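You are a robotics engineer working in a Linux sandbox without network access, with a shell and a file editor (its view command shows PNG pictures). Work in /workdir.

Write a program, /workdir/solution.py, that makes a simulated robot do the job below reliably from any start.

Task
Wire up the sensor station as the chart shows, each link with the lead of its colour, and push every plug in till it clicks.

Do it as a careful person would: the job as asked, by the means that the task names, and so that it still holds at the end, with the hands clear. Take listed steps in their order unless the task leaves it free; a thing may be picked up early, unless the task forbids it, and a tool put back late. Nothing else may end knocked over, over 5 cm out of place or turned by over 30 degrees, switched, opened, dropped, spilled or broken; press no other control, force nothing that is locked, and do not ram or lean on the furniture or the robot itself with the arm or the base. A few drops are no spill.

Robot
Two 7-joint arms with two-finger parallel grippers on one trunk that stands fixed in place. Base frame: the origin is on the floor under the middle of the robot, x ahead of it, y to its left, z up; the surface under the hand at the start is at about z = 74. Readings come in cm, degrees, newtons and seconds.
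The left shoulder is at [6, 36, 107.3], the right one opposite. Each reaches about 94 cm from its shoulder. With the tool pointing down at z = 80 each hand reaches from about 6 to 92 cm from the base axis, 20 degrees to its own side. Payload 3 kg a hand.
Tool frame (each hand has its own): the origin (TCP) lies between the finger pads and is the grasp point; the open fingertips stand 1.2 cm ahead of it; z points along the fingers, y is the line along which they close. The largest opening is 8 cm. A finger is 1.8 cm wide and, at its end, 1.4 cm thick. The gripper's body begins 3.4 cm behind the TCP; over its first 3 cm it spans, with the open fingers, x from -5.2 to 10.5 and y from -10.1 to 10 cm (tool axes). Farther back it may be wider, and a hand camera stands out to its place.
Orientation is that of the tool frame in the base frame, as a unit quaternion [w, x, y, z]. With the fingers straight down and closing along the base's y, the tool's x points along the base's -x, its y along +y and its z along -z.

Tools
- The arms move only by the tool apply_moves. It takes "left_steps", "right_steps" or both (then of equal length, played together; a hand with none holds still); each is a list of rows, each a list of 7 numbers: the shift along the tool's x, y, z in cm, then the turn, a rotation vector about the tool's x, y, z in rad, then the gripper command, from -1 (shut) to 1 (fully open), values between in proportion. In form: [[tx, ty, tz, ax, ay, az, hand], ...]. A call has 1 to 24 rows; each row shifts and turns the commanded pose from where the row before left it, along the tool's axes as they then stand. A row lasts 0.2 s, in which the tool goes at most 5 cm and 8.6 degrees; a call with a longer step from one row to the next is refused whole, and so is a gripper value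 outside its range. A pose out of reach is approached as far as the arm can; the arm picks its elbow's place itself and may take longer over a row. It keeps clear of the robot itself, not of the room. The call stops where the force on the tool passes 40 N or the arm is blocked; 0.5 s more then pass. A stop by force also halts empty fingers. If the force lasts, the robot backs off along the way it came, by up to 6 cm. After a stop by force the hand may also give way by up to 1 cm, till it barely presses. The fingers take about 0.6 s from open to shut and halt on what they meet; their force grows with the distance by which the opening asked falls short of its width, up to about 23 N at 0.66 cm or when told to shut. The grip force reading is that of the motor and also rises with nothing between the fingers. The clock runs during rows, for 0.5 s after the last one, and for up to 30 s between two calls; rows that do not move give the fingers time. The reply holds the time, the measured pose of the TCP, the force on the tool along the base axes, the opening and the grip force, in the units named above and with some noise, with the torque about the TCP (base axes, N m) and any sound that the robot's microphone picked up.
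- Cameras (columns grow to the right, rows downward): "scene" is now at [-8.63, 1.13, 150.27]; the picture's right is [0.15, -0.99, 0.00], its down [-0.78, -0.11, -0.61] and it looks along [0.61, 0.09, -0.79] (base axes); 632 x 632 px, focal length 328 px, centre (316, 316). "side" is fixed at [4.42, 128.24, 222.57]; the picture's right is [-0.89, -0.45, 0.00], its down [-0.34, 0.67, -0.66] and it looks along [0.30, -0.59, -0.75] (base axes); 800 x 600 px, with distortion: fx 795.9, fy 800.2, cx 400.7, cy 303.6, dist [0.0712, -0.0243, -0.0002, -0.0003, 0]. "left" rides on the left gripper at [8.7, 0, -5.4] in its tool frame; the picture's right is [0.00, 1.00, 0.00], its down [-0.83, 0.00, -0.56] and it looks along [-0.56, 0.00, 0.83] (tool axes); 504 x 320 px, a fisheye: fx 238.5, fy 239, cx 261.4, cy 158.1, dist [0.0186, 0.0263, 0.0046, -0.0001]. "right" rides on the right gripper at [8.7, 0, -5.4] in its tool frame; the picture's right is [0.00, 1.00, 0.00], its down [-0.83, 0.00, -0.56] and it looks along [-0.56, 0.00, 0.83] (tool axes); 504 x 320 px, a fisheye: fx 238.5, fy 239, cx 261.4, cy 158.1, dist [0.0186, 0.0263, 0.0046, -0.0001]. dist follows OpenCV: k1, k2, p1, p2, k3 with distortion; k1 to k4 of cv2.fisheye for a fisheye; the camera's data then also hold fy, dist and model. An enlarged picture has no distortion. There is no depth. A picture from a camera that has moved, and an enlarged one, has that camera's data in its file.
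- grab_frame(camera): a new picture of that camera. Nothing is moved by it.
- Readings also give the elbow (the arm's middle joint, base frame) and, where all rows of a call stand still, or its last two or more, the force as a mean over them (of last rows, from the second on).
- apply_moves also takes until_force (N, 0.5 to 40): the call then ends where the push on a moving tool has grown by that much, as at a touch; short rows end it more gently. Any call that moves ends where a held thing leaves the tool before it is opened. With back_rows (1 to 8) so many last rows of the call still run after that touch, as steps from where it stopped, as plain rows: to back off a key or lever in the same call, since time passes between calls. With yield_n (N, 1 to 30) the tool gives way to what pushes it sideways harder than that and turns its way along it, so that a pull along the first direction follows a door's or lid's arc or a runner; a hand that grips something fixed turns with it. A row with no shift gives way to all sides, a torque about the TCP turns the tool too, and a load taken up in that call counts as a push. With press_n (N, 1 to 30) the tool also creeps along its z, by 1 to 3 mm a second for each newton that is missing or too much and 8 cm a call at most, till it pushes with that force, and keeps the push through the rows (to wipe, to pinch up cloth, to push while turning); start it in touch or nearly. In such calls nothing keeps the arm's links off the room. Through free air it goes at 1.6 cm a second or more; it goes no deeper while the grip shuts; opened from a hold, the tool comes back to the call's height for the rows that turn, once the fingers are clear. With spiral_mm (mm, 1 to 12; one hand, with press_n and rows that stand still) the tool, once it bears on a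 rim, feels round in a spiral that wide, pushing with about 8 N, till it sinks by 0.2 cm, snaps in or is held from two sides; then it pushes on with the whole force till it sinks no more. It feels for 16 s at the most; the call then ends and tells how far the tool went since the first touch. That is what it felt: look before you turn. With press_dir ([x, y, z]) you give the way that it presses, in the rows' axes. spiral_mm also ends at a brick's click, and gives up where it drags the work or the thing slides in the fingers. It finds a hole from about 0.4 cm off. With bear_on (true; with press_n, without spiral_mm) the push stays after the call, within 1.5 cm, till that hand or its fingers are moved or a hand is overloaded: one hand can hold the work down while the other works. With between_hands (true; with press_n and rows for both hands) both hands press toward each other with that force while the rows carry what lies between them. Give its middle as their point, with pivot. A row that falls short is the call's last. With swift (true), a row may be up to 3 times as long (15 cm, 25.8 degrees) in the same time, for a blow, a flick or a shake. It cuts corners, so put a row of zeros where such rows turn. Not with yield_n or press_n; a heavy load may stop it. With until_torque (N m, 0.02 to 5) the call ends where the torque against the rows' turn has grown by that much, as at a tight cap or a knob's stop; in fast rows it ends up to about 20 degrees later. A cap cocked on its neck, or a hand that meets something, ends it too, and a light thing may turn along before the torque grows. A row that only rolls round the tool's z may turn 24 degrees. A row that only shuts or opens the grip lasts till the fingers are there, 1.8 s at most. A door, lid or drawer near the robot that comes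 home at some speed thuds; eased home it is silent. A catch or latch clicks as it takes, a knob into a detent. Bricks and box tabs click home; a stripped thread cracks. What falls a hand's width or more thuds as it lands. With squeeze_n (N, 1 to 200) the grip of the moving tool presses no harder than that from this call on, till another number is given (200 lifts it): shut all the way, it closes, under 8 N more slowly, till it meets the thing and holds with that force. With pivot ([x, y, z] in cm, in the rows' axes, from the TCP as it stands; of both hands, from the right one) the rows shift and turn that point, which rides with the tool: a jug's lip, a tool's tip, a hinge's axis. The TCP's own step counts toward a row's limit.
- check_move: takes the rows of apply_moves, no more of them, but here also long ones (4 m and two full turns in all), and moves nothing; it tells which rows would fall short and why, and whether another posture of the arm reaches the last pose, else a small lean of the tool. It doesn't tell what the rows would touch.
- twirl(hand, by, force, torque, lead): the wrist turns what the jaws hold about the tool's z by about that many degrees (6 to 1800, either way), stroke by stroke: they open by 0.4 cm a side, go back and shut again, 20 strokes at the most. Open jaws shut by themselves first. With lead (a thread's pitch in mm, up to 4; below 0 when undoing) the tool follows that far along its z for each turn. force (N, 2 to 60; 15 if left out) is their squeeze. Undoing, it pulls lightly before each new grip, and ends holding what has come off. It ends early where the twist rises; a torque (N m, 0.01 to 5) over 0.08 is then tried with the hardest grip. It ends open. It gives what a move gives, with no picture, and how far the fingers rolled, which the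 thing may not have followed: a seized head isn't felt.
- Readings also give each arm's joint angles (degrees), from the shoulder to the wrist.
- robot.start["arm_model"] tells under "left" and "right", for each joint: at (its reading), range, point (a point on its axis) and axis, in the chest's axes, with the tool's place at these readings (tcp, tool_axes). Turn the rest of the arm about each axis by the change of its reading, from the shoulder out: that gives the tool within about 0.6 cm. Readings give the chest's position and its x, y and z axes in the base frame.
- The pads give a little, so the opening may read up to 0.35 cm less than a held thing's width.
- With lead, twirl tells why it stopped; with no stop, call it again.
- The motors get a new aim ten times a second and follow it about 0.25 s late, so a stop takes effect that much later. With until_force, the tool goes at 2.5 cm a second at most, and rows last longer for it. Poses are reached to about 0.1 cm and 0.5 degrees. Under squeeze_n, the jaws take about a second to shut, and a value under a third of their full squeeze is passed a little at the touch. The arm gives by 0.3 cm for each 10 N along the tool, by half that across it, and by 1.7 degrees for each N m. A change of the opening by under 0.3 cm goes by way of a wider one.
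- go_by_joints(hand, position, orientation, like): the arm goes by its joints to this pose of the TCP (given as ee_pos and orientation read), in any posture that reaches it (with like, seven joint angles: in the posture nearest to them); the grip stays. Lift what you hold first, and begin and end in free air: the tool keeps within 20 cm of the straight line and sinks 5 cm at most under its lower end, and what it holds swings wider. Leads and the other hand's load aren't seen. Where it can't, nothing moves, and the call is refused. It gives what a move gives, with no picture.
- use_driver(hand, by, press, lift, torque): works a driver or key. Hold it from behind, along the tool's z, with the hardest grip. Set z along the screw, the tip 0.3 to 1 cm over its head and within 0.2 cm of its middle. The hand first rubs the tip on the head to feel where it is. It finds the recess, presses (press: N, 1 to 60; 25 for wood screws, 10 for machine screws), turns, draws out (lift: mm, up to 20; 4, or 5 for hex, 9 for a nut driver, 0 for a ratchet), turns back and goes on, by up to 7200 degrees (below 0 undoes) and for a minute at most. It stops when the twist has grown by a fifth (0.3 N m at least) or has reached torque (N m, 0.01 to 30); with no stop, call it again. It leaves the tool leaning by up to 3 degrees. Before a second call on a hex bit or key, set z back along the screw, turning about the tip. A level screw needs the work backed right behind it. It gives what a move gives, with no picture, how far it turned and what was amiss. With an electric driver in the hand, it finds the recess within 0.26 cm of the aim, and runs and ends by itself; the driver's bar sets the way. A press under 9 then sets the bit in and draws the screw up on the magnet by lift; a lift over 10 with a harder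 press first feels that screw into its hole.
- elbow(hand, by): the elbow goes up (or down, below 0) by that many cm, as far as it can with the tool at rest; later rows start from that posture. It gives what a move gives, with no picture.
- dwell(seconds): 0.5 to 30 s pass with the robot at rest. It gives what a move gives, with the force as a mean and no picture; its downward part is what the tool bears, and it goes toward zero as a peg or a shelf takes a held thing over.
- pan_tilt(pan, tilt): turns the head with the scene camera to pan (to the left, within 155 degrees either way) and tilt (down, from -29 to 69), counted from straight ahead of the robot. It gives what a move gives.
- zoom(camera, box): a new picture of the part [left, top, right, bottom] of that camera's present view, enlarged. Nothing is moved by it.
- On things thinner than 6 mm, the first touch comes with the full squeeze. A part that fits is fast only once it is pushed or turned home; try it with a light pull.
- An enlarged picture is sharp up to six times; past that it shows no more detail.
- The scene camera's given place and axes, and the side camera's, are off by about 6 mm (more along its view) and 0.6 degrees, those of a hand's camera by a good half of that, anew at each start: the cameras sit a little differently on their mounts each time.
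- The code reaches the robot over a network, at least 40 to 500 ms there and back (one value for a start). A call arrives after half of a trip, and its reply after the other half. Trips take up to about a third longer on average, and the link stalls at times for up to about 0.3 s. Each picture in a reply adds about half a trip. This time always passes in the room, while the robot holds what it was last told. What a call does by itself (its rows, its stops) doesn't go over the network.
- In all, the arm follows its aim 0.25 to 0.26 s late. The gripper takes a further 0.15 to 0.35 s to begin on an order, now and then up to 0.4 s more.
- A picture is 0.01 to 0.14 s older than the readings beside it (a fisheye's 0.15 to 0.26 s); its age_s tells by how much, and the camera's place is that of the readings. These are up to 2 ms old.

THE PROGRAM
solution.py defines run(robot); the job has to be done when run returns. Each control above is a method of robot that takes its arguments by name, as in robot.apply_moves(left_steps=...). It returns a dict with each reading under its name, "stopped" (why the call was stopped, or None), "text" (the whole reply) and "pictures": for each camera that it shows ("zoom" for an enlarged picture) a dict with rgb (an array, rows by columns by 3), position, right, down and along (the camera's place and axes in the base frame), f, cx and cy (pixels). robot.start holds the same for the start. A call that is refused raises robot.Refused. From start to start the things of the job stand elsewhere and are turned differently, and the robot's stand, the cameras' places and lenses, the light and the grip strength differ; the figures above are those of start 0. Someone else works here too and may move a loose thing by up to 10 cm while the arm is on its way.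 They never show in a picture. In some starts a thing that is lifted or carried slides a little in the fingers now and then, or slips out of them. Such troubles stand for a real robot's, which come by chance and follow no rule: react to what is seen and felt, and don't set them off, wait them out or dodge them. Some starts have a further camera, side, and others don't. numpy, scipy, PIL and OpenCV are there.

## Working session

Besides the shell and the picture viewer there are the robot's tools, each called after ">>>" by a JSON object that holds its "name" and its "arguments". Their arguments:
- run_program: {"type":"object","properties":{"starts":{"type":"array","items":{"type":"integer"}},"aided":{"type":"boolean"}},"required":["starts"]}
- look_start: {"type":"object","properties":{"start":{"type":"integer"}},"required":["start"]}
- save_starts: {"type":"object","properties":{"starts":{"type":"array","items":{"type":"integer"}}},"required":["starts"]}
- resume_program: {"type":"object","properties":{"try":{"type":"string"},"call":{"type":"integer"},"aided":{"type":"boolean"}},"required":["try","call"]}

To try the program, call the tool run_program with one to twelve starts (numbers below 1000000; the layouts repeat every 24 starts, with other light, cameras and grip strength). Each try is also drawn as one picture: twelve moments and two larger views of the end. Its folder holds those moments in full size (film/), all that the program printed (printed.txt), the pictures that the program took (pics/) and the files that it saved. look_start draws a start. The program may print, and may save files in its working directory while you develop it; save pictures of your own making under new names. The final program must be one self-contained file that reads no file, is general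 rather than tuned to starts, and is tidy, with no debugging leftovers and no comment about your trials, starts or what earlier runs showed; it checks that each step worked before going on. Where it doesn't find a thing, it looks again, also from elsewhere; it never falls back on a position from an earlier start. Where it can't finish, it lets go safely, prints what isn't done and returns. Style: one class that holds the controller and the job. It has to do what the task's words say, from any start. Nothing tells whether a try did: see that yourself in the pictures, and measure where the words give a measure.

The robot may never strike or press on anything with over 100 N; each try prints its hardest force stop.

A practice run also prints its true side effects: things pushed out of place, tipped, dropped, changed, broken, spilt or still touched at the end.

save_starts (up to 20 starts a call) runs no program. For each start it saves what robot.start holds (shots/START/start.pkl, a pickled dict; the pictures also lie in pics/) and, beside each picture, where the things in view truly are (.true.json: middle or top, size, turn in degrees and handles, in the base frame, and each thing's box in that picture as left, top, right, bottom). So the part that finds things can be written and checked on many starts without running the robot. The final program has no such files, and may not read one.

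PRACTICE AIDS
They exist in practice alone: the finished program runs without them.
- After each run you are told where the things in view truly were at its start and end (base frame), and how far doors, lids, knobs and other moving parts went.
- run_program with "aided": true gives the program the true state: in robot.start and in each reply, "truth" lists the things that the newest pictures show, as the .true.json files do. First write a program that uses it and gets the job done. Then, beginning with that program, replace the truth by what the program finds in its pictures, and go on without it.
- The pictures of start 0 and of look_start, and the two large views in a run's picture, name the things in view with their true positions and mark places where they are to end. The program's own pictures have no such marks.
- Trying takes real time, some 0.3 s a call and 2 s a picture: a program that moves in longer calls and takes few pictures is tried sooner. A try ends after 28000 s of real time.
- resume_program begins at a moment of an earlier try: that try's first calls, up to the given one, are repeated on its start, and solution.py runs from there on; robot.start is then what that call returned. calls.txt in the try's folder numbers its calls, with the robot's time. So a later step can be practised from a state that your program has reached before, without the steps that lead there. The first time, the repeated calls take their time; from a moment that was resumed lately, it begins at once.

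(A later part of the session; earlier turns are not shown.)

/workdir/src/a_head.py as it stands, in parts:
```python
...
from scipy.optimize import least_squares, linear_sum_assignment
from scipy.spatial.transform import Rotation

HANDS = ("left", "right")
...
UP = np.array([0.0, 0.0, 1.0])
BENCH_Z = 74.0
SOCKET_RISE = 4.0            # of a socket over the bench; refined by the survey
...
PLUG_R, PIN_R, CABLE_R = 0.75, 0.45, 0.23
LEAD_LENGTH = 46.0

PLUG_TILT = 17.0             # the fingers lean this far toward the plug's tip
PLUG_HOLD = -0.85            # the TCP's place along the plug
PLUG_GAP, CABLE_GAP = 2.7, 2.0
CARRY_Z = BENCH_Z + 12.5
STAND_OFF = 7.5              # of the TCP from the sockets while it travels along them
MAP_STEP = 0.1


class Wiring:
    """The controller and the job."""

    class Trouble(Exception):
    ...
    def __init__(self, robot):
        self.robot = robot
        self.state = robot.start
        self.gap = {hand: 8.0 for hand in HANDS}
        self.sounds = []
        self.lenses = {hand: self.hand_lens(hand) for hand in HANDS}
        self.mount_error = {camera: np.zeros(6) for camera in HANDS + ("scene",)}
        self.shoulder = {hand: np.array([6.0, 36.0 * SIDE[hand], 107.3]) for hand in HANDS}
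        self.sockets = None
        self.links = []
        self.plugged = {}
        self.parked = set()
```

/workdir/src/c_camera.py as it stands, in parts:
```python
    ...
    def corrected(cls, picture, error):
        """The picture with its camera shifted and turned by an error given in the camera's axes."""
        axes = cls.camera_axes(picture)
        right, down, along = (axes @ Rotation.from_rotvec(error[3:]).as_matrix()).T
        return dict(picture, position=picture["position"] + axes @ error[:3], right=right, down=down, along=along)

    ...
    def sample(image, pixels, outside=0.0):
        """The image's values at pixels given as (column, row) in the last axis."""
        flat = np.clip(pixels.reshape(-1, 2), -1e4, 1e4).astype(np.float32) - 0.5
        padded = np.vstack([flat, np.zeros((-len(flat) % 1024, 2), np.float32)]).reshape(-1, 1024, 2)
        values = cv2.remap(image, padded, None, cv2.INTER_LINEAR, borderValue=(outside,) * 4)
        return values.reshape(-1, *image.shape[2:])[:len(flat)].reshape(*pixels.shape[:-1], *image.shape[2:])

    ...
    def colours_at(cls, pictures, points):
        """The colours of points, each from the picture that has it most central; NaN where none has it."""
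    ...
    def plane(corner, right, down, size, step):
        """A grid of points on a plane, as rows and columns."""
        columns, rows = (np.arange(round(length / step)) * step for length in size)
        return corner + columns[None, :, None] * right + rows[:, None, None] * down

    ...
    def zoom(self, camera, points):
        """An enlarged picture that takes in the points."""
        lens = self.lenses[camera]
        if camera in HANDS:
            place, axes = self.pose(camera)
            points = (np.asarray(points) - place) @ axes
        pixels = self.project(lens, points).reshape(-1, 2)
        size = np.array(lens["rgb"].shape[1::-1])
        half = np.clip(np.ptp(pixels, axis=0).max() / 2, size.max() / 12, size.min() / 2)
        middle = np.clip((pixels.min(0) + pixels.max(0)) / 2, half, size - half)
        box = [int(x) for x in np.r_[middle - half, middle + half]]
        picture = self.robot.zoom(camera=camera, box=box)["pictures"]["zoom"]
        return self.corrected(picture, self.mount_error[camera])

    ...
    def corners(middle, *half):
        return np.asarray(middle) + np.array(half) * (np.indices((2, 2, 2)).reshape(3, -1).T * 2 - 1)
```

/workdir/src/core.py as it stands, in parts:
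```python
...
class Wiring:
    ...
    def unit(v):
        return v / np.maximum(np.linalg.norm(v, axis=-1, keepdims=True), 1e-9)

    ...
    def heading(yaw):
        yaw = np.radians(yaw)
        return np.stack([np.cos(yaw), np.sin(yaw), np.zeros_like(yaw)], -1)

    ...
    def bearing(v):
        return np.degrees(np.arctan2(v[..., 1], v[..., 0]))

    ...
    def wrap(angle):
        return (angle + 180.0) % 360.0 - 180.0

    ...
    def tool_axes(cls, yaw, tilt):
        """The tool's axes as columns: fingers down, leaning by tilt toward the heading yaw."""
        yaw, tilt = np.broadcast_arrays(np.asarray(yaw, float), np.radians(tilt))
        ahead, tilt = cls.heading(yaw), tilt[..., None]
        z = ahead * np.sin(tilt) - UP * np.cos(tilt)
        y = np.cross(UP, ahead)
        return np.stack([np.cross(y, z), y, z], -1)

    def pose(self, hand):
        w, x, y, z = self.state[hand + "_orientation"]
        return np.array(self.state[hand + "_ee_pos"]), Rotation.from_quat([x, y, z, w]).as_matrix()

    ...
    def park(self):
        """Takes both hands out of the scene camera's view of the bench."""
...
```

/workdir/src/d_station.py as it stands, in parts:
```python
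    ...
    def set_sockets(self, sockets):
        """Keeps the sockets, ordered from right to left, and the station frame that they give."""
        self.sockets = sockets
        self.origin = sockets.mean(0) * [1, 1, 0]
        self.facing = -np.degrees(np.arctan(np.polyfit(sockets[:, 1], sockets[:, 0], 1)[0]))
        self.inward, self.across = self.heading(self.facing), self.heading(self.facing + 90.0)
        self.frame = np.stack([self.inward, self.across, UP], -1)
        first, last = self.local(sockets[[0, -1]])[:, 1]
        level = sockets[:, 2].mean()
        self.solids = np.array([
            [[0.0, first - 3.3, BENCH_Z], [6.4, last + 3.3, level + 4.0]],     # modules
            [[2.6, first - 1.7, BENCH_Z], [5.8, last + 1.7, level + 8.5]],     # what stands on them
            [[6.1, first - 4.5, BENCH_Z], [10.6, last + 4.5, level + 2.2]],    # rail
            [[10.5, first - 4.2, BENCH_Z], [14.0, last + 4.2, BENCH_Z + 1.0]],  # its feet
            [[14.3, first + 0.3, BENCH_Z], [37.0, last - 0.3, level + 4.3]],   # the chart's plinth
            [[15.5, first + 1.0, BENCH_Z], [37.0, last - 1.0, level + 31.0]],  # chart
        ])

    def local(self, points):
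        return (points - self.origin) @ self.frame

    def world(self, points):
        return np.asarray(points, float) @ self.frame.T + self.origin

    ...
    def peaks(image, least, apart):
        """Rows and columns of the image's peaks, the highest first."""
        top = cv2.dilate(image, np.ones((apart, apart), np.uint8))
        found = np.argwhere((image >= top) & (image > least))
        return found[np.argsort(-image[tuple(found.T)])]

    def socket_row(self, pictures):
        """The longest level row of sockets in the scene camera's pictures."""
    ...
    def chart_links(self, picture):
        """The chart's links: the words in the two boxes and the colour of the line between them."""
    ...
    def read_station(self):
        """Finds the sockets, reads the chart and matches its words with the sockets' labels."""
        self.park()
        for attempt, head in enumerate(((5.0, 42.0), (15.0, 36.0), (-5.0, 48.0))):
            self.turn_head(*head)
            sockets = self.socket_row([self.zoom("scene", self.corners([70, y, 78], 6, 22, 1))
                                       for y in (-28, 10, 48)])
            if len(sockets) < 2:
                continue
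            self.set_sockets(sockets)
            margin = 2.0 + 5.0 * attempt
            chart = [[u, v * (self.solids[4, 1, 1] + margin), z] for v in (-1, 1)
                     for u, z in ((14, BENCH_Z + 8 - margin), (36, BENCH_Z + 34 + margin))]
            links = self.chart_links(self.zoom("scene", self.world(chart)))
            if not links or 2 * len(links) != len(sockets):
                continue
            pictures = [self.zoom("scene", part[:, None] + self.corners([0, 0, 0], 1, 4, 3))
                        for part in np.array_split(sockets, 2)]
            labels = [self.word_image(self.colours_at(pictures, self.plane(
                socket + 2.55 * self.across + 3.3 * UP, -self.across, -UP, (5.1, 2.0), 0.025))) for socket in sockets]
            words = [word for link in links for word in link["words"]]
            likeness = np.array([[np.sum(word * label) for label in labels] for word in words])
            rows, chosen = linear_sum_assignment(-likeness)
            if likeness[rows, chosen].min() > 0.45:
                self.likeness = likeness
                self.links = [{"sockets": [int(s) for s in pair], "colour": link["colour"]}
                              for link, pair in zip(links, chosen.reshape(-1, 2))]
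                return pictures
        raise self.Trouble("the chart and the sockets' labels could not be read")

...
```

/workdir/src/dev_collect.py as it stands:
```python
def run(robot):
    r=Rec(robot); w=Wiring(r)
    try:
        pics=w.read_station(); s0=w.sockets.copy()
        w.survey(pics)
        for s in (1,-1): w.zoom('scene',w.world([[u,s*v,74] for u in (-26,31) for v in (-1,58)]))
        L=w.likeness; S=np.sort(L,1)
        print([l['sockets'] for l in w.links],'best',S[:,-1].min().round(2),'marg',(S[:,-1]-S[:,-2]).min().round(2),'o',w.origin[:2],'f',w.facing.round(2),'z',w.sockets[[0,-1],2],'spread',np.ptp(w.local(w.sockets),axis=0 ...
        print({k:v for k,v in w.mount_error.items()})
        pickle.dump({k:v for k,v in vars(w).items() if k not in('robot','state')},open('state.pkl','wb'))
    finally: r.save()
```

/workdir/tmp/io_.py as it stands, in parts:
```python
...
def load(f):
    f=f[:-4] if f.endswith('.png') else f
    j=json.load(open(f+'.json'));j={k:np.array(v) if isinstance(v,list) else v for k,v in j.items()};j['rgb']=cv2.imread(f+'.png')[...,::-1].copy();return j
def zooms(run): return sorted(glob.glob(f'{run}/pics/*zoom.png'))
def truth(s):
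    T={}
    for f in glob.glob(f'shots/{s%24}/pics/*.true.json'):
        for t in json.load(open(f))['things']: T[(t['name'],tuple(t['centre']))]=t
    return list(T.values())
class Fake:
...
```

```bash
cd /workdir; cat tmp/io_.py tmp/tile.py; nproc; free -g; python3 -c "import numpy, scipy, cv2; print(numpy.__version__, scipy.__version__, cv2.__version__)"; cat shots/0/pics/000_scene.true.json 2>/dev/null | head -c 3000 || ls shots/0
```

```text
import json,glob,pickle,numpy as np,cv2
np.set_printoptions(precision=2,suppress=True,linewidth=170)
def load(f):
    f=f[:-4] if f.endswith('.png') else f
    j=json.load(open(f+'.json'));j={k:np.array(v) if isinstance(v,list) else v for k,v in j.items()};j['rgb']=cv2.imread(f+'.png')[...,::-1].copy();return j
def zooms(run): return sorted(glob.glob(f'{run}/pics/*zoom.png'))
def truth(s):
    T={}
    for f in glob.glob(f'shots/{s%24}/pics/*.true.json'):
        for t in json.load(open(f))['things']: T[(t['name'],tuple(t['centre']))]=t
    return list(T.values())
class Fake:
    def __init__(s,n=0): s.start=pickle.load(open(f'shots/{n%24}/start.pkl','rb'))
import sys,cv2,numpy as np
out=sys.argv[1]; cols=int(sys.argv[2]); sc=float(sys.argv[3]); fs=sys.argv[4:]
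ims=[cv2.resize(cv2.imread(f),None,fx=sc,fy=sc,interpolation=cv2.INTER_AREA if sc<1 else cv2.INTER_CUBIC) for f in fs]
H=max(i.shape[0] for i in ims);W=max(i.shape[1] for i in ims)
rows=(len(ims)+cols-1)//cols
m=np.zeros((rows*H,cols*W,3),np.uint8)
for k,(i,f) in enumerate(zip(ims,fs)):
    r,c=divmod(k,cols); m[r*H:r*H+i.shape[0],c*W:c*W+i.shape[1]]=i
    cv2.putText(m,f.split('/')[-1][:-4],(c*W+3,r*H+14),0,0.45,(0,255,255),1)
cv2.imwrite(out,m)
2
               total        used        free      shared  buff/cache   available
Mem:               3           0           3           0           0           3
Swap:              0           0           0
2.3.5 1.16.1 4.12.0
{"time_s": 0.0, "things": [{"name": "orange lead", "centre": [53.9, 57.6, 74.2], "corners": [[44.2, 57.1, 73.6], [64.5, 54.3, 74.7], [64.9, 58.5, 74.7], [44.7, 60.2, 73.7]], "top_z": 74.7, "box": [146, 263, 191, 316]}, {"name": "orange plug", "centre": [67.6, 58.3, 74.7], "size": [1.5, 1.5, 5.5], "yaw": 84.0, "tilt": 90, "foot_top_z": [73.9, 75.6], "box": [178, 252, 187, 264]}, {"name": "orange plug", "centre": [67.1, 54.0, 74.7], "size": [1.5, 1.5, 5.5], "yaw": 84.0, "tilt": 90, "foot_top_z": [74.0, 75.5], "box": [189, 254, 199, 266]}, {"name": "grey lead", "centre": [69.8, 42.9, 74.3], "corners": [[60.1, 40.7, 74.2], [61.3, 38.2, 74.2], [80.8, 44.5, 74.7], [79.3, 48.6, 74.7]], "top_z": 74.7, "box": [219, 237, 238, 282]}, {"name": "grey plug", "centre": [81.8, 49.5, 74.7], "size": [1.5, 1.5, 5.5], "yaw": 110.0, "tilt": 90, "foot_top_z": [74.0, 75.5], "box": [219, 229, 223, 239]}, {"name": "grey plug", "centre": [83.3, 45.4, 74.7], "size": [1.5, 1.5, 5.5], "yaw": 109.0, "tilt": 90, "foot_top_z": [74.0, 75.5], "box": [231, 227, 235, 237]}, {"name": "purple lead", "centre": [70.2, -26.0, 74.3], "corners":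 [[60.9, -27.9, 74.2], [61.9, -30.9, 74.2], [81.2, -24.0, 74.7], [79.7, -20.1, 74.7]], "top_z": 74.7, "box": [416, 255, 456, 304]}, {"name": "purple plug", "centre": [82.1, -19.1, 74.7], "size": [1.5, 1.5, 5.5], "yaw": 113.0, "tilt": 90, "foot_top_z": [74.0, 75.5], "box": [409, 246, 417, 257]}, {"name": "purple plug", "centre": [83.7, -23.1, 74.7], "size": [1.5, 1.5, 5.5], "yaw": 110.0, "tilt": 90, "foot_top_z": [74.0, 75.5], "box": [421, 244, 429, 256]}, {"name": "green lead", "centre": [61.5, -34.7, 74.3], "corners": [[52.6, -33.9, 74.2], [52.7, -37.4, 74.2], [72.4, -34.4, 74.7], [72.2, -32.8, 74.7]], "top_z": 74.7, "box": [457, 276, 484, 331]}, {"name": "green plug", "centre": [74.8, -32.6, 74.7], "size": [1.5, 1.5, 5.5], "yaw": 94.0, "tilt": 90, "foot_top_z": [74.0, 75.5], "box": [453, 264, 459, 277]}, {"name": "green plug", "centre": [75.0, -34.1, 74.7], "size": [1.5, 1.5, 5.5], "yaw": 97.0, "tilt": 90, "foot_top_z": [74.0, 75.5], "box": [458, 264, 464, 276]}, {"name": "wiring chart", "centre": [94.4, 10.0, 95.3], "size": [42.0, 19.3, 26.5], "yaw": -90.0, "tilt": 0, "foot_top_z": [82.0, 108.5], "box": [270, 115, 400, 227]}]}
```

```bash
cd /workdir; ls runs/011_start10 runs/011_start10/pics | head -80; ls runs/010_start1/pics; python3 tmp/tile.py tmp/a.png 2 1.0 $(ls runs/011_start10/pics/*zoom.png | tail -2)
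```

```text
runs/011_start10:
calls.txt
film
film.png
log.pkl
pics
printed.txt
solution.py
state.pkl

runs/011_start10/pics:
000_left.json
000_left.png
000_right.json
000_right.png
000_scene.json
000_scene.png
000_side.json
000_side.png
005_scene.json
005_scene.png
006_zoom.json
006_zoom.png
007_zoom.json
007_zoom.png
008_zoom.json
008_zoom.png
009_zoom.json
009_zoom.png
010_zoom.json
010_zoom.png
011_zoom.json
011_zoom.png
014_zoom.json
014_zoom.png
016_zoom.json
016_zoom.png
018_zoom.json
018_zoom.png
021_zoom.json
021_zoom.png
023_zoom.json
023_zoom.png
027_zoom.json
027_zoom.png
030_zoom.json
030_zoom.png
032_zoom.json
032_zoom.png
035_zoom.json
035_zoom.png
037_zoom.json
037_zoom.png
040_zoom.json
040_zoom.png
041_zoom.json
041_zoom.png
000_left.json
000_left.png
000_right.json
000_right.png
000_scene.json
000_scene.png
000_side.json
000_side.png
005_scene.json
005_scene.png
006_zoom.json
006_zoom.png
007_zoom.json
007_zoom.png
008_zoom.json
008_zoom.png
009_zoom.json
009_zoom.png
010_zoom.json
010_zoom.png
011_zoom.json
011_zoom.png
014_zoom.json
014_zoom.png
016_zoom.json
016_zoom.png
018_zoom.json
018_zoom.png
021_zoom.json
021_zoom.png
023_zoom.json
023_zoom.png
025_zoom.json
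025_zoom.png
028_zoom.json
028_zoom.png
030_zoom.json
030_zoom.png
```

View /workdir/tmp/a.png

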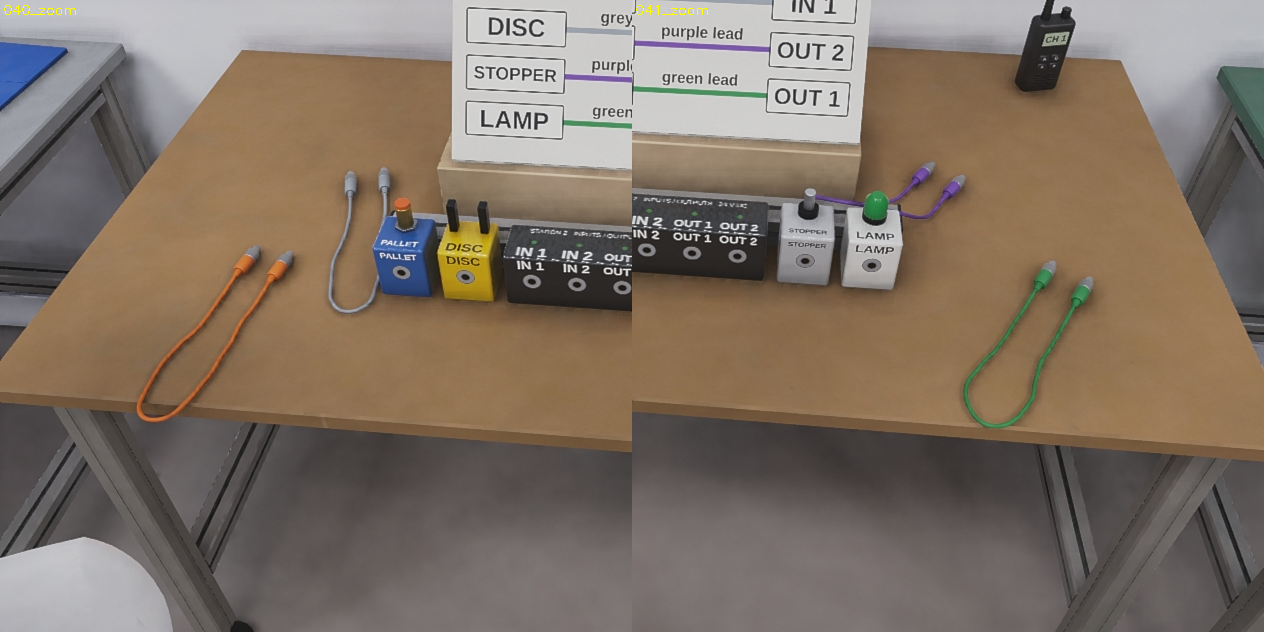

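```bash
cd /workdir; cat > tmp/v1.py <<'E'
import pickle,cv2,numpy as np
fs=['runs/005_start0/plugtop.pkl','runs/005_start0/pre.pkl','runs/005_start0/held0.pkl','runs/005_start0/held2.pkl','runs/006_start0/held3.pkl','runs/006_start0/held4.pkl']
ims=[]
for f in fs:
    p=pickle.load(open(f,'rb')); print(f,[k for k in p if k!='rgb'],p['f'],p['rgb'].shape, p['st'].get('left_ee_pos') if 'st' in p else None)
    ims.append(cv2.resize(p['rgb'][...,::-1],(440,440)))
cv2.imwrite('tmp/a.png',np.vstack([np.hstack(ims[:3]),np.hstack(ims[3:])]))
E
python3 tmp/v1.py
```

```text
runs/005_start0/plugtop.pkl ['position', 'right', 'down', 'along', 'f', 'cx', 'cy', 'age_s', 'st', 'cam', 'truth'] 909.2 (504, 504, 3) [71.37, 55.98, 84.22]
runs/005_start0/pre.pkl ['position', 'right', 'down', 'along', 'f', 'cx', 'cy', 'age_s', 'st', 'cam', 'truth'] 910.0 (504, 504, 3) [66.6, 53.9, 76.84]
runs/005_start0/held0.pkl ['position', 'right', 'down', 'along', 'f', 'cx', 'cy', 'age_s', 'st', 'cam', 'truth'] 856.1 (504, 504, 3) [66.6, 54.08, 75.54]
runs/005_start0/held2.pkl ['position', 'right', 'down', 'along', 'f', 'cx', 'cy', 'age_s', 'st', 'cam', 'truth'] 847.1 (504, 504, 3) [62.12, 32.26, 78.81]
runs/006_start0/held3.pkl ['position', 'right', 'down', 'along', 'f', 'cx', 'cy', 'age_s', 'st', 'cam', 'truth'] 1144.5 (504, 504, 3) [65.17, 32.91, 78.79]
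runs/006_start0/held4.pkl ['position', 'right', 'down', 'along', 'f', 'cx', 'cy', 'age_s', 'st', 'cam', 'truth'] 1192.5 (504, 504, 3) [67.41, 33.0, 78.93]
```

View /workdir/tmp/a.png

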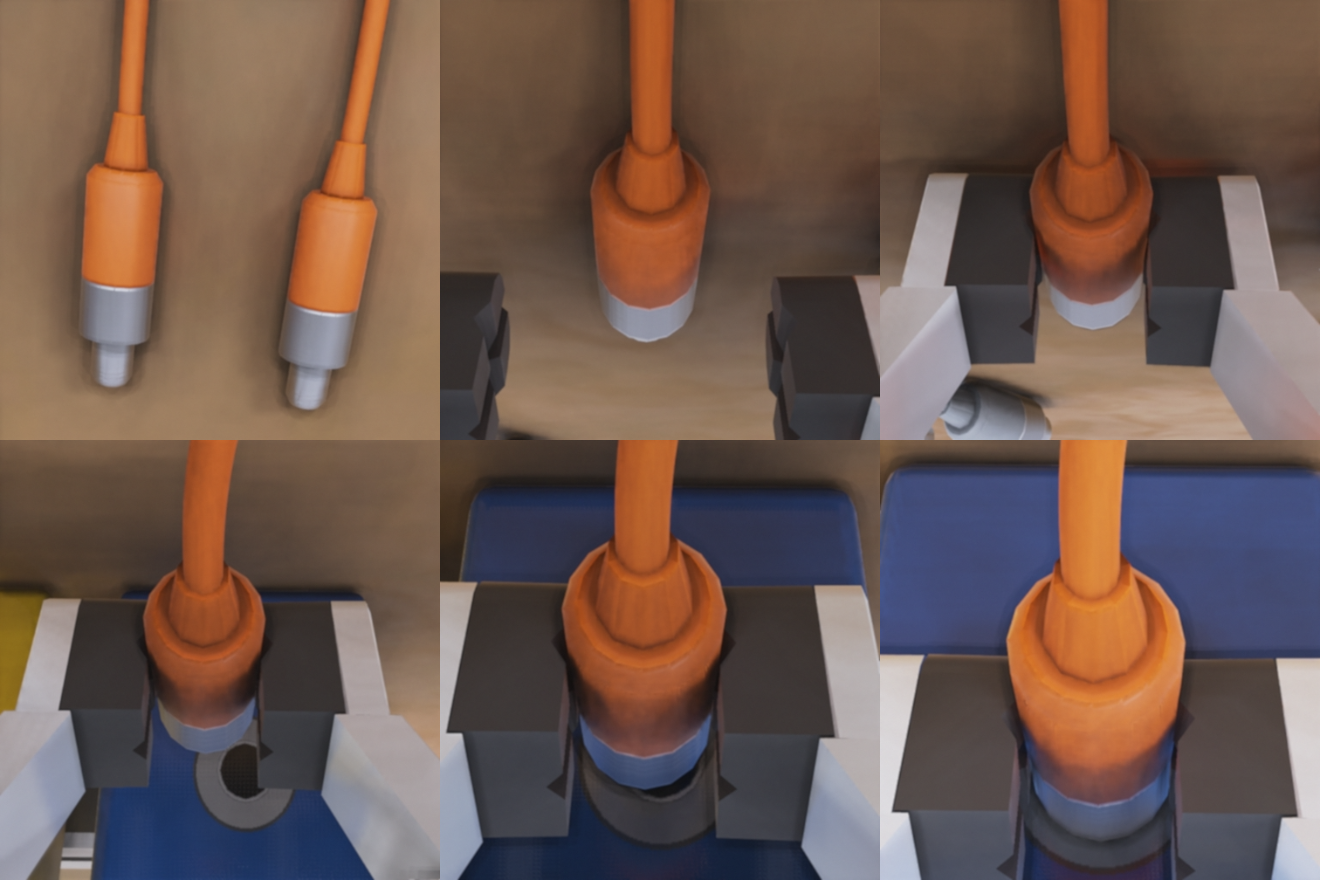

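```bash
cd /workdir; cat > src/e_leads.py <<'E'

    # ------------------------------------------------------- finding the leads

    @staticmethod
    def tint(rgb):
        """The colour without its brightness."""
        logs = np.log(rgb + 8.0)
        return logs[..., [0, 2]] - logs[..., 1:2]

    @staticmethod
    def likeness(tints, wanted):
        """How far tints, counted from the bench's, agree with the wanted one, from 0 to 1."""
        ratio = (tints[..., 0] + 1j * tints[..., 1]) / complex(*wanted)
        off = np.abs(np.angle(ratio, deg=True))
        return (np.clip(ratio.real / 0.75, 0, 1) * np.clip((29.0 - off) / 14.0, 0, 1)).astype(np.float32)

    @staticmethod
    def cells(view, points):
        """Where the top view shows the points."""
        eye, corner = view["eye"], view["corner"]
        flat = eye + (points - eye) * ((corner[2] - eye[2]) / (points[..., 2:] - eye[2]))
        return (flat - corner)[..., :2] / MAP_STEP + 0.5

    def inland(self, points):
        """How far points lie inside the bench's edge."""
        return -(points[..., :2] @ self.edges[:, :2].T + self.edges[:, 2]).max(-1)

    def outline_bench(self, grid, colours, seen):
        """Keeps the bench's edges and the leads' tints as they stand out from its own."""
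        middle = seen & (np.abs(self.local(grid)[..., 0]) < 15.0)
        tints, light = self.tint(colours), colours.sum(-1)
        own = np.median(tints[middle], 0)
        top = seen & (np.linalg.norm(tints - own, axis=-1) < 0.12) & (light > 0.8 * np.median(light[middle]))
        top = cv2.morphologyEx(top.astype(np.uint8), cv2.MORPH_OPEN, np.ones((15, 15), np.uint8))
        _, parts, sizes, _ = cv2.connectedComponentsWithStats(top)
        top = (top > 0) & (sizes[parts, cv2.CC_STAT_AREA] * MAP_STEP ** 2 > 300.0)
        self.edges = ConvexHull(grid[::5, ::5][top[::5, ::5], :2]).equations
        for link in self.links:
            link["tint"] = self.tint(link["colour"]) - own

    def top_view(self, pictures, middle, half):
        """Maps of the bench from pictures taken at one place: each lead, bare metal, and anything at all."""
        corner = np.r_[middle[:2] - half, self.bench + CABLE_R]
        grid = self.plane(corner, np.eye(3)[0], np.eye(3)[1], 2 * np.asarray(half), MAP_STEP)
        view = {"corner": corner, "eye": pictures[0]["position"]}
        colours = self.colours_at(pictures, grid)
        seen = np.isfinite(colours[..., 0]).astype(np.uint8)
        for low, high in self.solids:
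            box = self.world(self.corners((low + high) / 2, *((high - low) / 2 + 0.3)))
            box[:, 2] = np.minimum(box[:, 2], view["eye"][2] - 2.0)
            cv2.fillConvexPoly(seen, cv2.convexHull(self.cells(view, box).astype(np.int32)), 0)
        seen = (seen > 0) & ((grid - view["eye"]) @ pictures[0]["free side"] > 0)
        colours = np.nan_to_num(colours)
        if self.edges is None:
            self.outline_bench(grid, colours, seen)
        seen &= self.inland(grid[:, :, :2]) > 0.3
        tints = self.tint(colours)
        own = np.median(tints[seen], 0) if seen.any() else np.ones(2)
        tints = (tints - own) * seen[..., None]
        view["leads"] = [self.likeness(tints, link["tint"]) for link in self.links]
        view["metal"] = self.likeness(tints, -0.7 * own)
        view["things"] = np.clip(np.linalg.norm(tints, axis=-1) / 0.4, 0, 1).astype(np.float32)
        return view

    def look(self):
        """A top view of the whole bench, from the head."""
        self.park()
        pictures = [self.zoom("scene", self.corners(self.world([2, v, self.bench]), 27, 23, 0)) for v in (-44, 0, 44)]
        return self.top_view(pictures, self.world([2, 0, 0]), (29.0, 68.0))

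    def look_down(self, hand, middle, half):
        """A top view of a patch of the bench, from a hand."""
        return self.top_view([self.zoom(hand, self.corners(middle, half, half, 0))], middle, (1.5 * half,) * 2)

    def plug_match(self, view, index, places, yaws):
        """How well the view agrees with a plug of that lead at each place and yaw, from 0 to 1."""
        axis = self.heading(yaws)
        side = self.unit(np.cross(axis, view["eye"] - places))
        frames = np.stack(np.broadcast_arrays(axis, side, np.cross(side, axis)), -2)
        lead, metal = view["leads"][index], view["metal"]

        def values(image, part):
            return self.sample(image, self.cells(view, places[..., None, :] + PLUG_SPOTS[part] @ frames))

        def clear(part):
            return 1.0 - np.maximum(values(lead, part), values(metal, part)).mean(-1)

        parts = [values(lead, "body").mean(-1), values(lead, "tail").mean(-1), values(metal, "metal").mean(-1),
                 clear("beside"), clear("ahead"), clear("behind")]
        return np.prod([(0.05 + 0.95 * part) ** power for part, power in zip(parts, PLUG_WEIGHTS)], 0)

    def find_plugs(self, view, index):
        """The plugs of a lead that lie on the bench, as (place, yaw, match), the surest first."""
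        thick = cv2.GaussianBlur(view["leads"][index], (0, 0), 0.4 / MAP_STEP)[::3, ::3]
        spots = np.argwhere(thick > 0.6)
        spots = spots[np.argsort(-thick[tuple(spots.T)])[:600], ::-1] * 3 * MAP_STEP
        if not len(spots):
            return []
        yaws = np.tile(np.arange(-180.0, 180.0, 12.0), (len(spots), 1))
        bodies = view["corner"] + np.c_[spots, np.zeros(len(spots))]
        bodies += (view["eye"] - bodies) * (PLUG_R - CABLE_R) / (view["eye"][2] - view["corner"][2])
        places = (bodies[:, None] + 0.5 * self.heading(yaws)).reshape(-1, 3)
        yaws = yaws.ravel()
        match = self.plug_match(view, index, places, yaws)
        nudges = np.indices((5, 5, 5)).reshape(3, -1).T - 2.0
        plugs = []
        while match.max() > 0.45 and len(plugs) < 4:
            place, yaw = places[match.argmax()], yaws[match.argmax()]
            match[np.linalg.norm(places - place, axis=-1) < 1.0] = 0
            for size in (0.2, 0.1, 0.05):
                near, turned = place + size * nudges * [1, 1, 0], yaw + 20.0 * size * nudges[:, 2]
                fine = self.plug_match(view, index, near, turned)
                weight = np.maximum(fine - 0.98 * fine.max(), 0) + 1e-9
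                place, yaw = np.average(near, 0, weight), np.average(turned, 0, weight)
            offsets = (places - place) @ self.tool_axes(yaw, 0.0)
            match[(np.abs(offsets[:, 0]) < 4.0) & (np.abs(offsets[:, 1]) < 1.1)] = 0
            plugs.append((place, self.wrap(yaw), fine.max()))
        plugs.sort(key=lambda plug: -plug[2])
        return [plug for plug in plugs if plug[2] > PLUG_SURE]

    def trace(self, view, index, start, yaws):
        """Follows a lead's cable from a point on it, setting out along one of the yaws; a point to each cm."""
        ridge = cv2.GaussianBlur(view["leads"][index], (0, 0), 0.15 / MAP_STEP)
        yaws, turns = np.atleast_1d(yaws).astype(float), np.arange(-32.0, 33.0, 4.0)
        paths = np.tile(np.r_[start[:2], view["corner"][2]], (len(yaws), 1, 1))
        scores, best, best_score = np.zeros(len(yaws)), paths[0], 0.0
        for _ in range(int(LEAD_LENGTH)):
            yaws = yaws[:, None] + turns
            steps = paths[:, -1, None, None] + self.heading(yaws)[:, :, None] * np.array([[0.33], [0.67], [1.0]])
            gains = self.sample(ridge, self.cells(view, steps)).mean(-1) - 0.3 - (turns / 70.0) ** 2
            scores, ends, yaws = (scores[:, None] + gains).ravel(), steps[:, :, -1].reshape(-1, 3), yaws.ravel()
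            order = np.argsort(-scores)[:1000]
            _, firsts = np.unique(np.round(np.c_[ends[order, :2] / 0.2, yaws[order] / 8.0]), axis=0, return_index=True)
            kept = order[np.sort(firsts)[:150]]
            paths = np.concatenate([paths[kept // len(turns)], ends[kept, None]], 1)
            scores, yaws = scores[kept], yaws[kept]
            if scores[0] > best_score:
                best, best_score = paths[0], scores[0]
            elif scores[0] < best_score - 1.5:
                break
        return best

    def loose_traces(self, view, index):
        """The stretches of a lead's cable that the view shows, the longest first."""
        lead = view["leads"][index]
        thin = cv2.GaussianBlur(lead, (0, 0), 0.2 / MAP_STEP) - cv2.GaussianBlur(lead, (0, 0), 0.6 / MAP_STEP)
        seeds = self.peaks(thin, 0.15, 31)[:40, ::-1] * MAP_STEP + view["corner"][:2]
        traces = []
        while len(seeds) and len(traces) < 8:
            half = self.trace(view, index, seeds[0], np.arange(0, 360, 20))
            whole = self.trace(view, index, half[-1], self.bearing(half[-2] - half[-1])) if len(half) > 1 else half
            traces.append(whole)
            seeds = seeds[np.linalg.norm(seeds[:, None] - np.vstack([half, whole])[:, :2], axis=-1).min(1) > 1.0]
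        return sorted((trace for trace in traces if len(trace) >= 7), key=len, reverse=True)
E
python3 - <<'E'
import re
p='/workdir/src/a_head.py'; s=open(p).read()
s=s.replace('from scipy.spatial.transform','from scipy.spatial import ConvexHull\nfrom scipy.spatial.transform')
s=s.replace('''LEAD_LENGTH = 46.0
''','''LEAD_LENGTH = 46.0
# Spots on and round a plug: along its axis, across the line of sight, toward the camera.
PLUG_SPOTS = {part: np.array(spots) for part, spots in {
    "body": [(s, a, b) for s in (-1.5, -0.9, -0.3, 0.2) for a, b in ((-0.55, 0.5), (0, 0.75), (0.55, 0.5))],
    "tail": [(s, 0, 0.2) for s in (-2.2, -2.7, -3.2, -3.8)],
    "metal": [(s, a, b) for s in (0.85, 1.45) for a, b in ((-0.5, 0.5), (0, 0.7), (0.5, 0.5))] + [(2.3, 0, 0.3)],
    "beside": [(s, a, 0) for s in (-1.3, -0.4, 0.5, 1.4) for a in (-1.0, 1.0)],
    "ahead": [(2.6, -0.7, 0), (2.6, 0.7, 0), (3.9, -0.25, 0), (3.9, 0.25, 0)],
    "behind": [(s, a, 0) for s in (-2.7, -3.4) for a in (-0.65, 0.65)],
}.items()}
PLUG_WEIGHTS = (0.4, 0.15, 0.25, 0.2, 0.15, 0.1)
PLUG_SURE = 0.7
''')
s=s.replace('''        self.sockets = None
''','''        self.bench = BENCH_Z
        self.edges = None
        self.sockets = None
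''')
open(p,'w').write(s)
p='/workdir/src/c_camera.py'; s=open(p).read()
s=s.replace('''        lens = self.lenses[camera]
        if camera in HANDS:
            place, axes = self.pose(camera)
            points = (np.asarray(points) - place) @ axes
''','''        lens, free_side = self.lenses[camera], -UP
        if camera in HANDS:
            place, axes = self.pose(camera)
            points = (np.asarray(points) - place) @ axes
            free_side = axes @ [0.68, 0.0, 0.73]    # the fingers hide what lies on the other side
''').replace('''        return self.corrected(picture, self.mount_error[camera])''','''        return self.corrected({**picture, "free side": free_side}, self.mount_error[camera])''')
open(p,'w').write(s)
p='/workdir/src/d_station.py'; s=open(p).read()
s=s.replace("                self.likeness = likeness\n","")
s=s.replace("likeness = np.array([[np.sum(word","alike = np.array([[np.sum(word").replace("linear_sum_assignment(-likeness)","linear_sum_assignment(-alike)").replace("if likeness[rows","if alike[rows")
s=s.replace("        level = sockets[:, 2].mean()\n","        level = sockets[:, 2].mean()\n        self.bench = bench = level - SOCKET_RISE\n")
a=s.index('self.solids = np.array(['); b=s.index('def local')
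s=s[:a]+s[a:b].replace('BENCH_Z','bench')+s[b:]
open(p,'w').write(s)
E
cat > build.sh <<'E'
#!/bin/bash
# build.sh [dev file]
cd /workdir; cat src/[a-z]_*.py > src/core.py
if [ -n "$1" ]; then cat src/core.py src/dev_rec.py src/$1 > solution.py; else cat src/core.py src/final_run.py > solution.py; fi
python3 -m py_compile solution.py
E
chmod +x build.sh; ./build.sh dev_collect.py
cat > tmp/t5.py <<'E'
import sys,time; sys.path[:0]=['src','tmp']
from io_ import *; import core
from core import *
st=pickle.load(open('runs/011_start10/state.pkl','rb'))
COL=['green','purple','grey','orange']
def setup(n):
    w=Wiring(Fake(n)); z=zooms(f'runs/010_start{n}')
    pics=[dict(load(f),**{'free side':-UP}) for f in z[:3]]
    w.set_sockets(w.socket_row(pics))
    links=w.chart_links(load(z[3])); w.links=[{'sockets':l['sockets'],'colour':k['colour']} for l,k in zip(st['links'],links)]
    return w,pics
def draw(w,v,plugs,traces):
    im=np.zeros(v['metal'].shape+(3,),np.float32)+v['things'][...,None]*50
    for L,c in zip(v['leads'],[(0,200,0),(200,0,160),(150,150,150),(0,110,220)]): im+=L[...,None]*c
    im=np.clip(im,0,255).astype(np.uint8).copy()
    for p,y,m in plugs:
        a,b=w.cells(v,np.array([p-2.75*w.heading(y),p+2.75*w.heading(y)])).astype(int); cv2.arrowedLine(im,tuple(a),tuple(b),(0,255,255),1)
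    for t in traces:
        for q in w.cells(v,t).astype(int): cv2.circle(im,tuple(q),1,(0,0,255),-1)
    return im.transpose(1,0,2)[::-1,::-1]
if __name__=='__main__':
  ims=[]
  for n in map(int,sys.argv[1:]):
    w,pics=setup(n); t=time.time(); v=w.top_view(pics,w.world([2,0,0]),(29.,68.)); t1=time.time()-t
    T=truth(n); P=[];TR=[]
    core.PLUG_SURE=0.5
    s=''
    for i,c in enumerate(COL):
        pl=w.find_plugs(v,i); P+=pl
        tr=[x for x in T if x['name']==c+' plug']
        s+=f' | {c[:3]}'
        for p,y,m in pl:
            x=min(tr,key=lambda x:np.linalg.norm(np.array(x['centre'])-p)) if tr else None
            s+=f' {m:.2f}'+(f"({np.linalg.norm((np.array(x['centre'])-p)[:2]):.1f},{w.wrap(y-x['yaw']+90):.0f})" if x else '')
        TR+=w.loose_traces(v,i)
    print(n,f'{t1:.1f} {time.time()-t:.1f}s edge',(w.origin[0]-10-w.inland(w.world([-10,0,74]))).round(1),s,[len(t) for t in TR])
    ims.append(draw(w,v,P,TR))
  cv2.imwrite('tmp/a.png',cv2.resize(np.vstack([np.hstack(ims[i:i+2]) for i in range(0,len(ims),2)]),None,fx=.6,fy=.6,interpolation=cv2.INTER_AREA))
E
python3 tmp/t5.py 1 3 7 10 14 15 17 21
```

```text
1 1.2 3.8s edge 48.2  | gre 0.99(2.2,-2) 0.98(2.2,-2) | pur 0.98(2.1,-1) 0.98(2.0,-1) | gre 1.00(2.2,-1) 0.97(1.8,1) 0.52(76.7,147) 0.52(73.0,88) | ora 1.00(1.8,-0) 0.98(1.7,-1) [23, 16, 25, 24, 30, 8, 24, 24]
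3 1.1 3.9s edge 50.0  | gre 1.00(1.1,0) 1.00(1.1,1) | pur 0.98(0.9,-1) | gre 0.99(0.2,0) 0.90(0.6,-180) | ora 0.96(0.3,-1) 0.94(0.3,-0) [47, 47, 47, 31, 47, 47, 47]
7 1.0 5.0s edge 48.6  | gre 1.00(1.2,-0) 0.99(1.1,1) | pur 0.99(1.2,-0) | gre 0.98(1.3,-0) 0.64(5.7,2) 0.60(18.6,0) 0.57(22.9,161) | ora 0.97(1.4,-0) 0.94(1.5,-0) [47, 47, 38, 47, 47, 8, 47, 47, 47]
10 1.2 4.1s edge 50.5  | gre 1.00(0.9,-0) 1.00(0.8,-0) | pur 0.99(0.6,0) 0.99(0.6,1) | gre 1.00(0.8,0) 0.79(0.6,177) 0.50(14.8,-118) | ora 0.98(0.7,1) 0.98(0.9,0) [47, 47, 11, 37, 35, 24, 24]
14 1.2 4.4s edge 51.1  | gre 1.00(1.8,-1) 0.99(1.9,-0) | pur 0.77(2.2,8) | gre 0.98(2.1,1) 0.89(1.9,-178) 0.70(2.5,-151) 0.56(22.2,170) | ora 0.98(2.1,0) 0.97(2.1,-0) [47, 47, 15, 14, 36, 36, 47, 47]
15 1.3 5.3s edge 49.0  | gre 1.00(1.2,-1) 1.00(1.2,-1) | pur 1.00(1.1,-0) 0.99(1.1,-0) | gre 1.00(1.2,0) 0.99(1.3,0) 0.65(12.9,180) 0.63(14.3,165) | ora 0.97(1.1,0) 0.88(1.0,1) [47, 47, 21, 21, 47, 47, 47, 47, 25, 24]
17 1.5 5.5s edge 48.4  | gre 1.00(2.0,-1) 1.00(2.1,-0) | pur 0.99(1.7,-0) 0.98(1.7,-0) | gre 0.99(2.2,2) 0.98(2.2,3) 0.70(2.6,-156) 0.56(12.3,-172) | ora 0.99(2.3,0) 0.98(2.3,-1) [47, 47, 47, 47, 24, 24, 23, 22, 16, 16]
21 1.3 5.4s edge 49.4  | gre 1.00(0.6,-1) 1.00(0.7,-0) | pur 0.99(0.8,-1) 0.78(0.4,8) 0.63(0.9,-5) 0.61(15.3,179) | gre 0.99(1.2,1) 0.99(1.3,0) 0.52(64.3,160) | ora 0.95(1.7,-0) 0.93(1.5,-1) [47, 47, 47, 47, 47, 47, 47, 35]
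```

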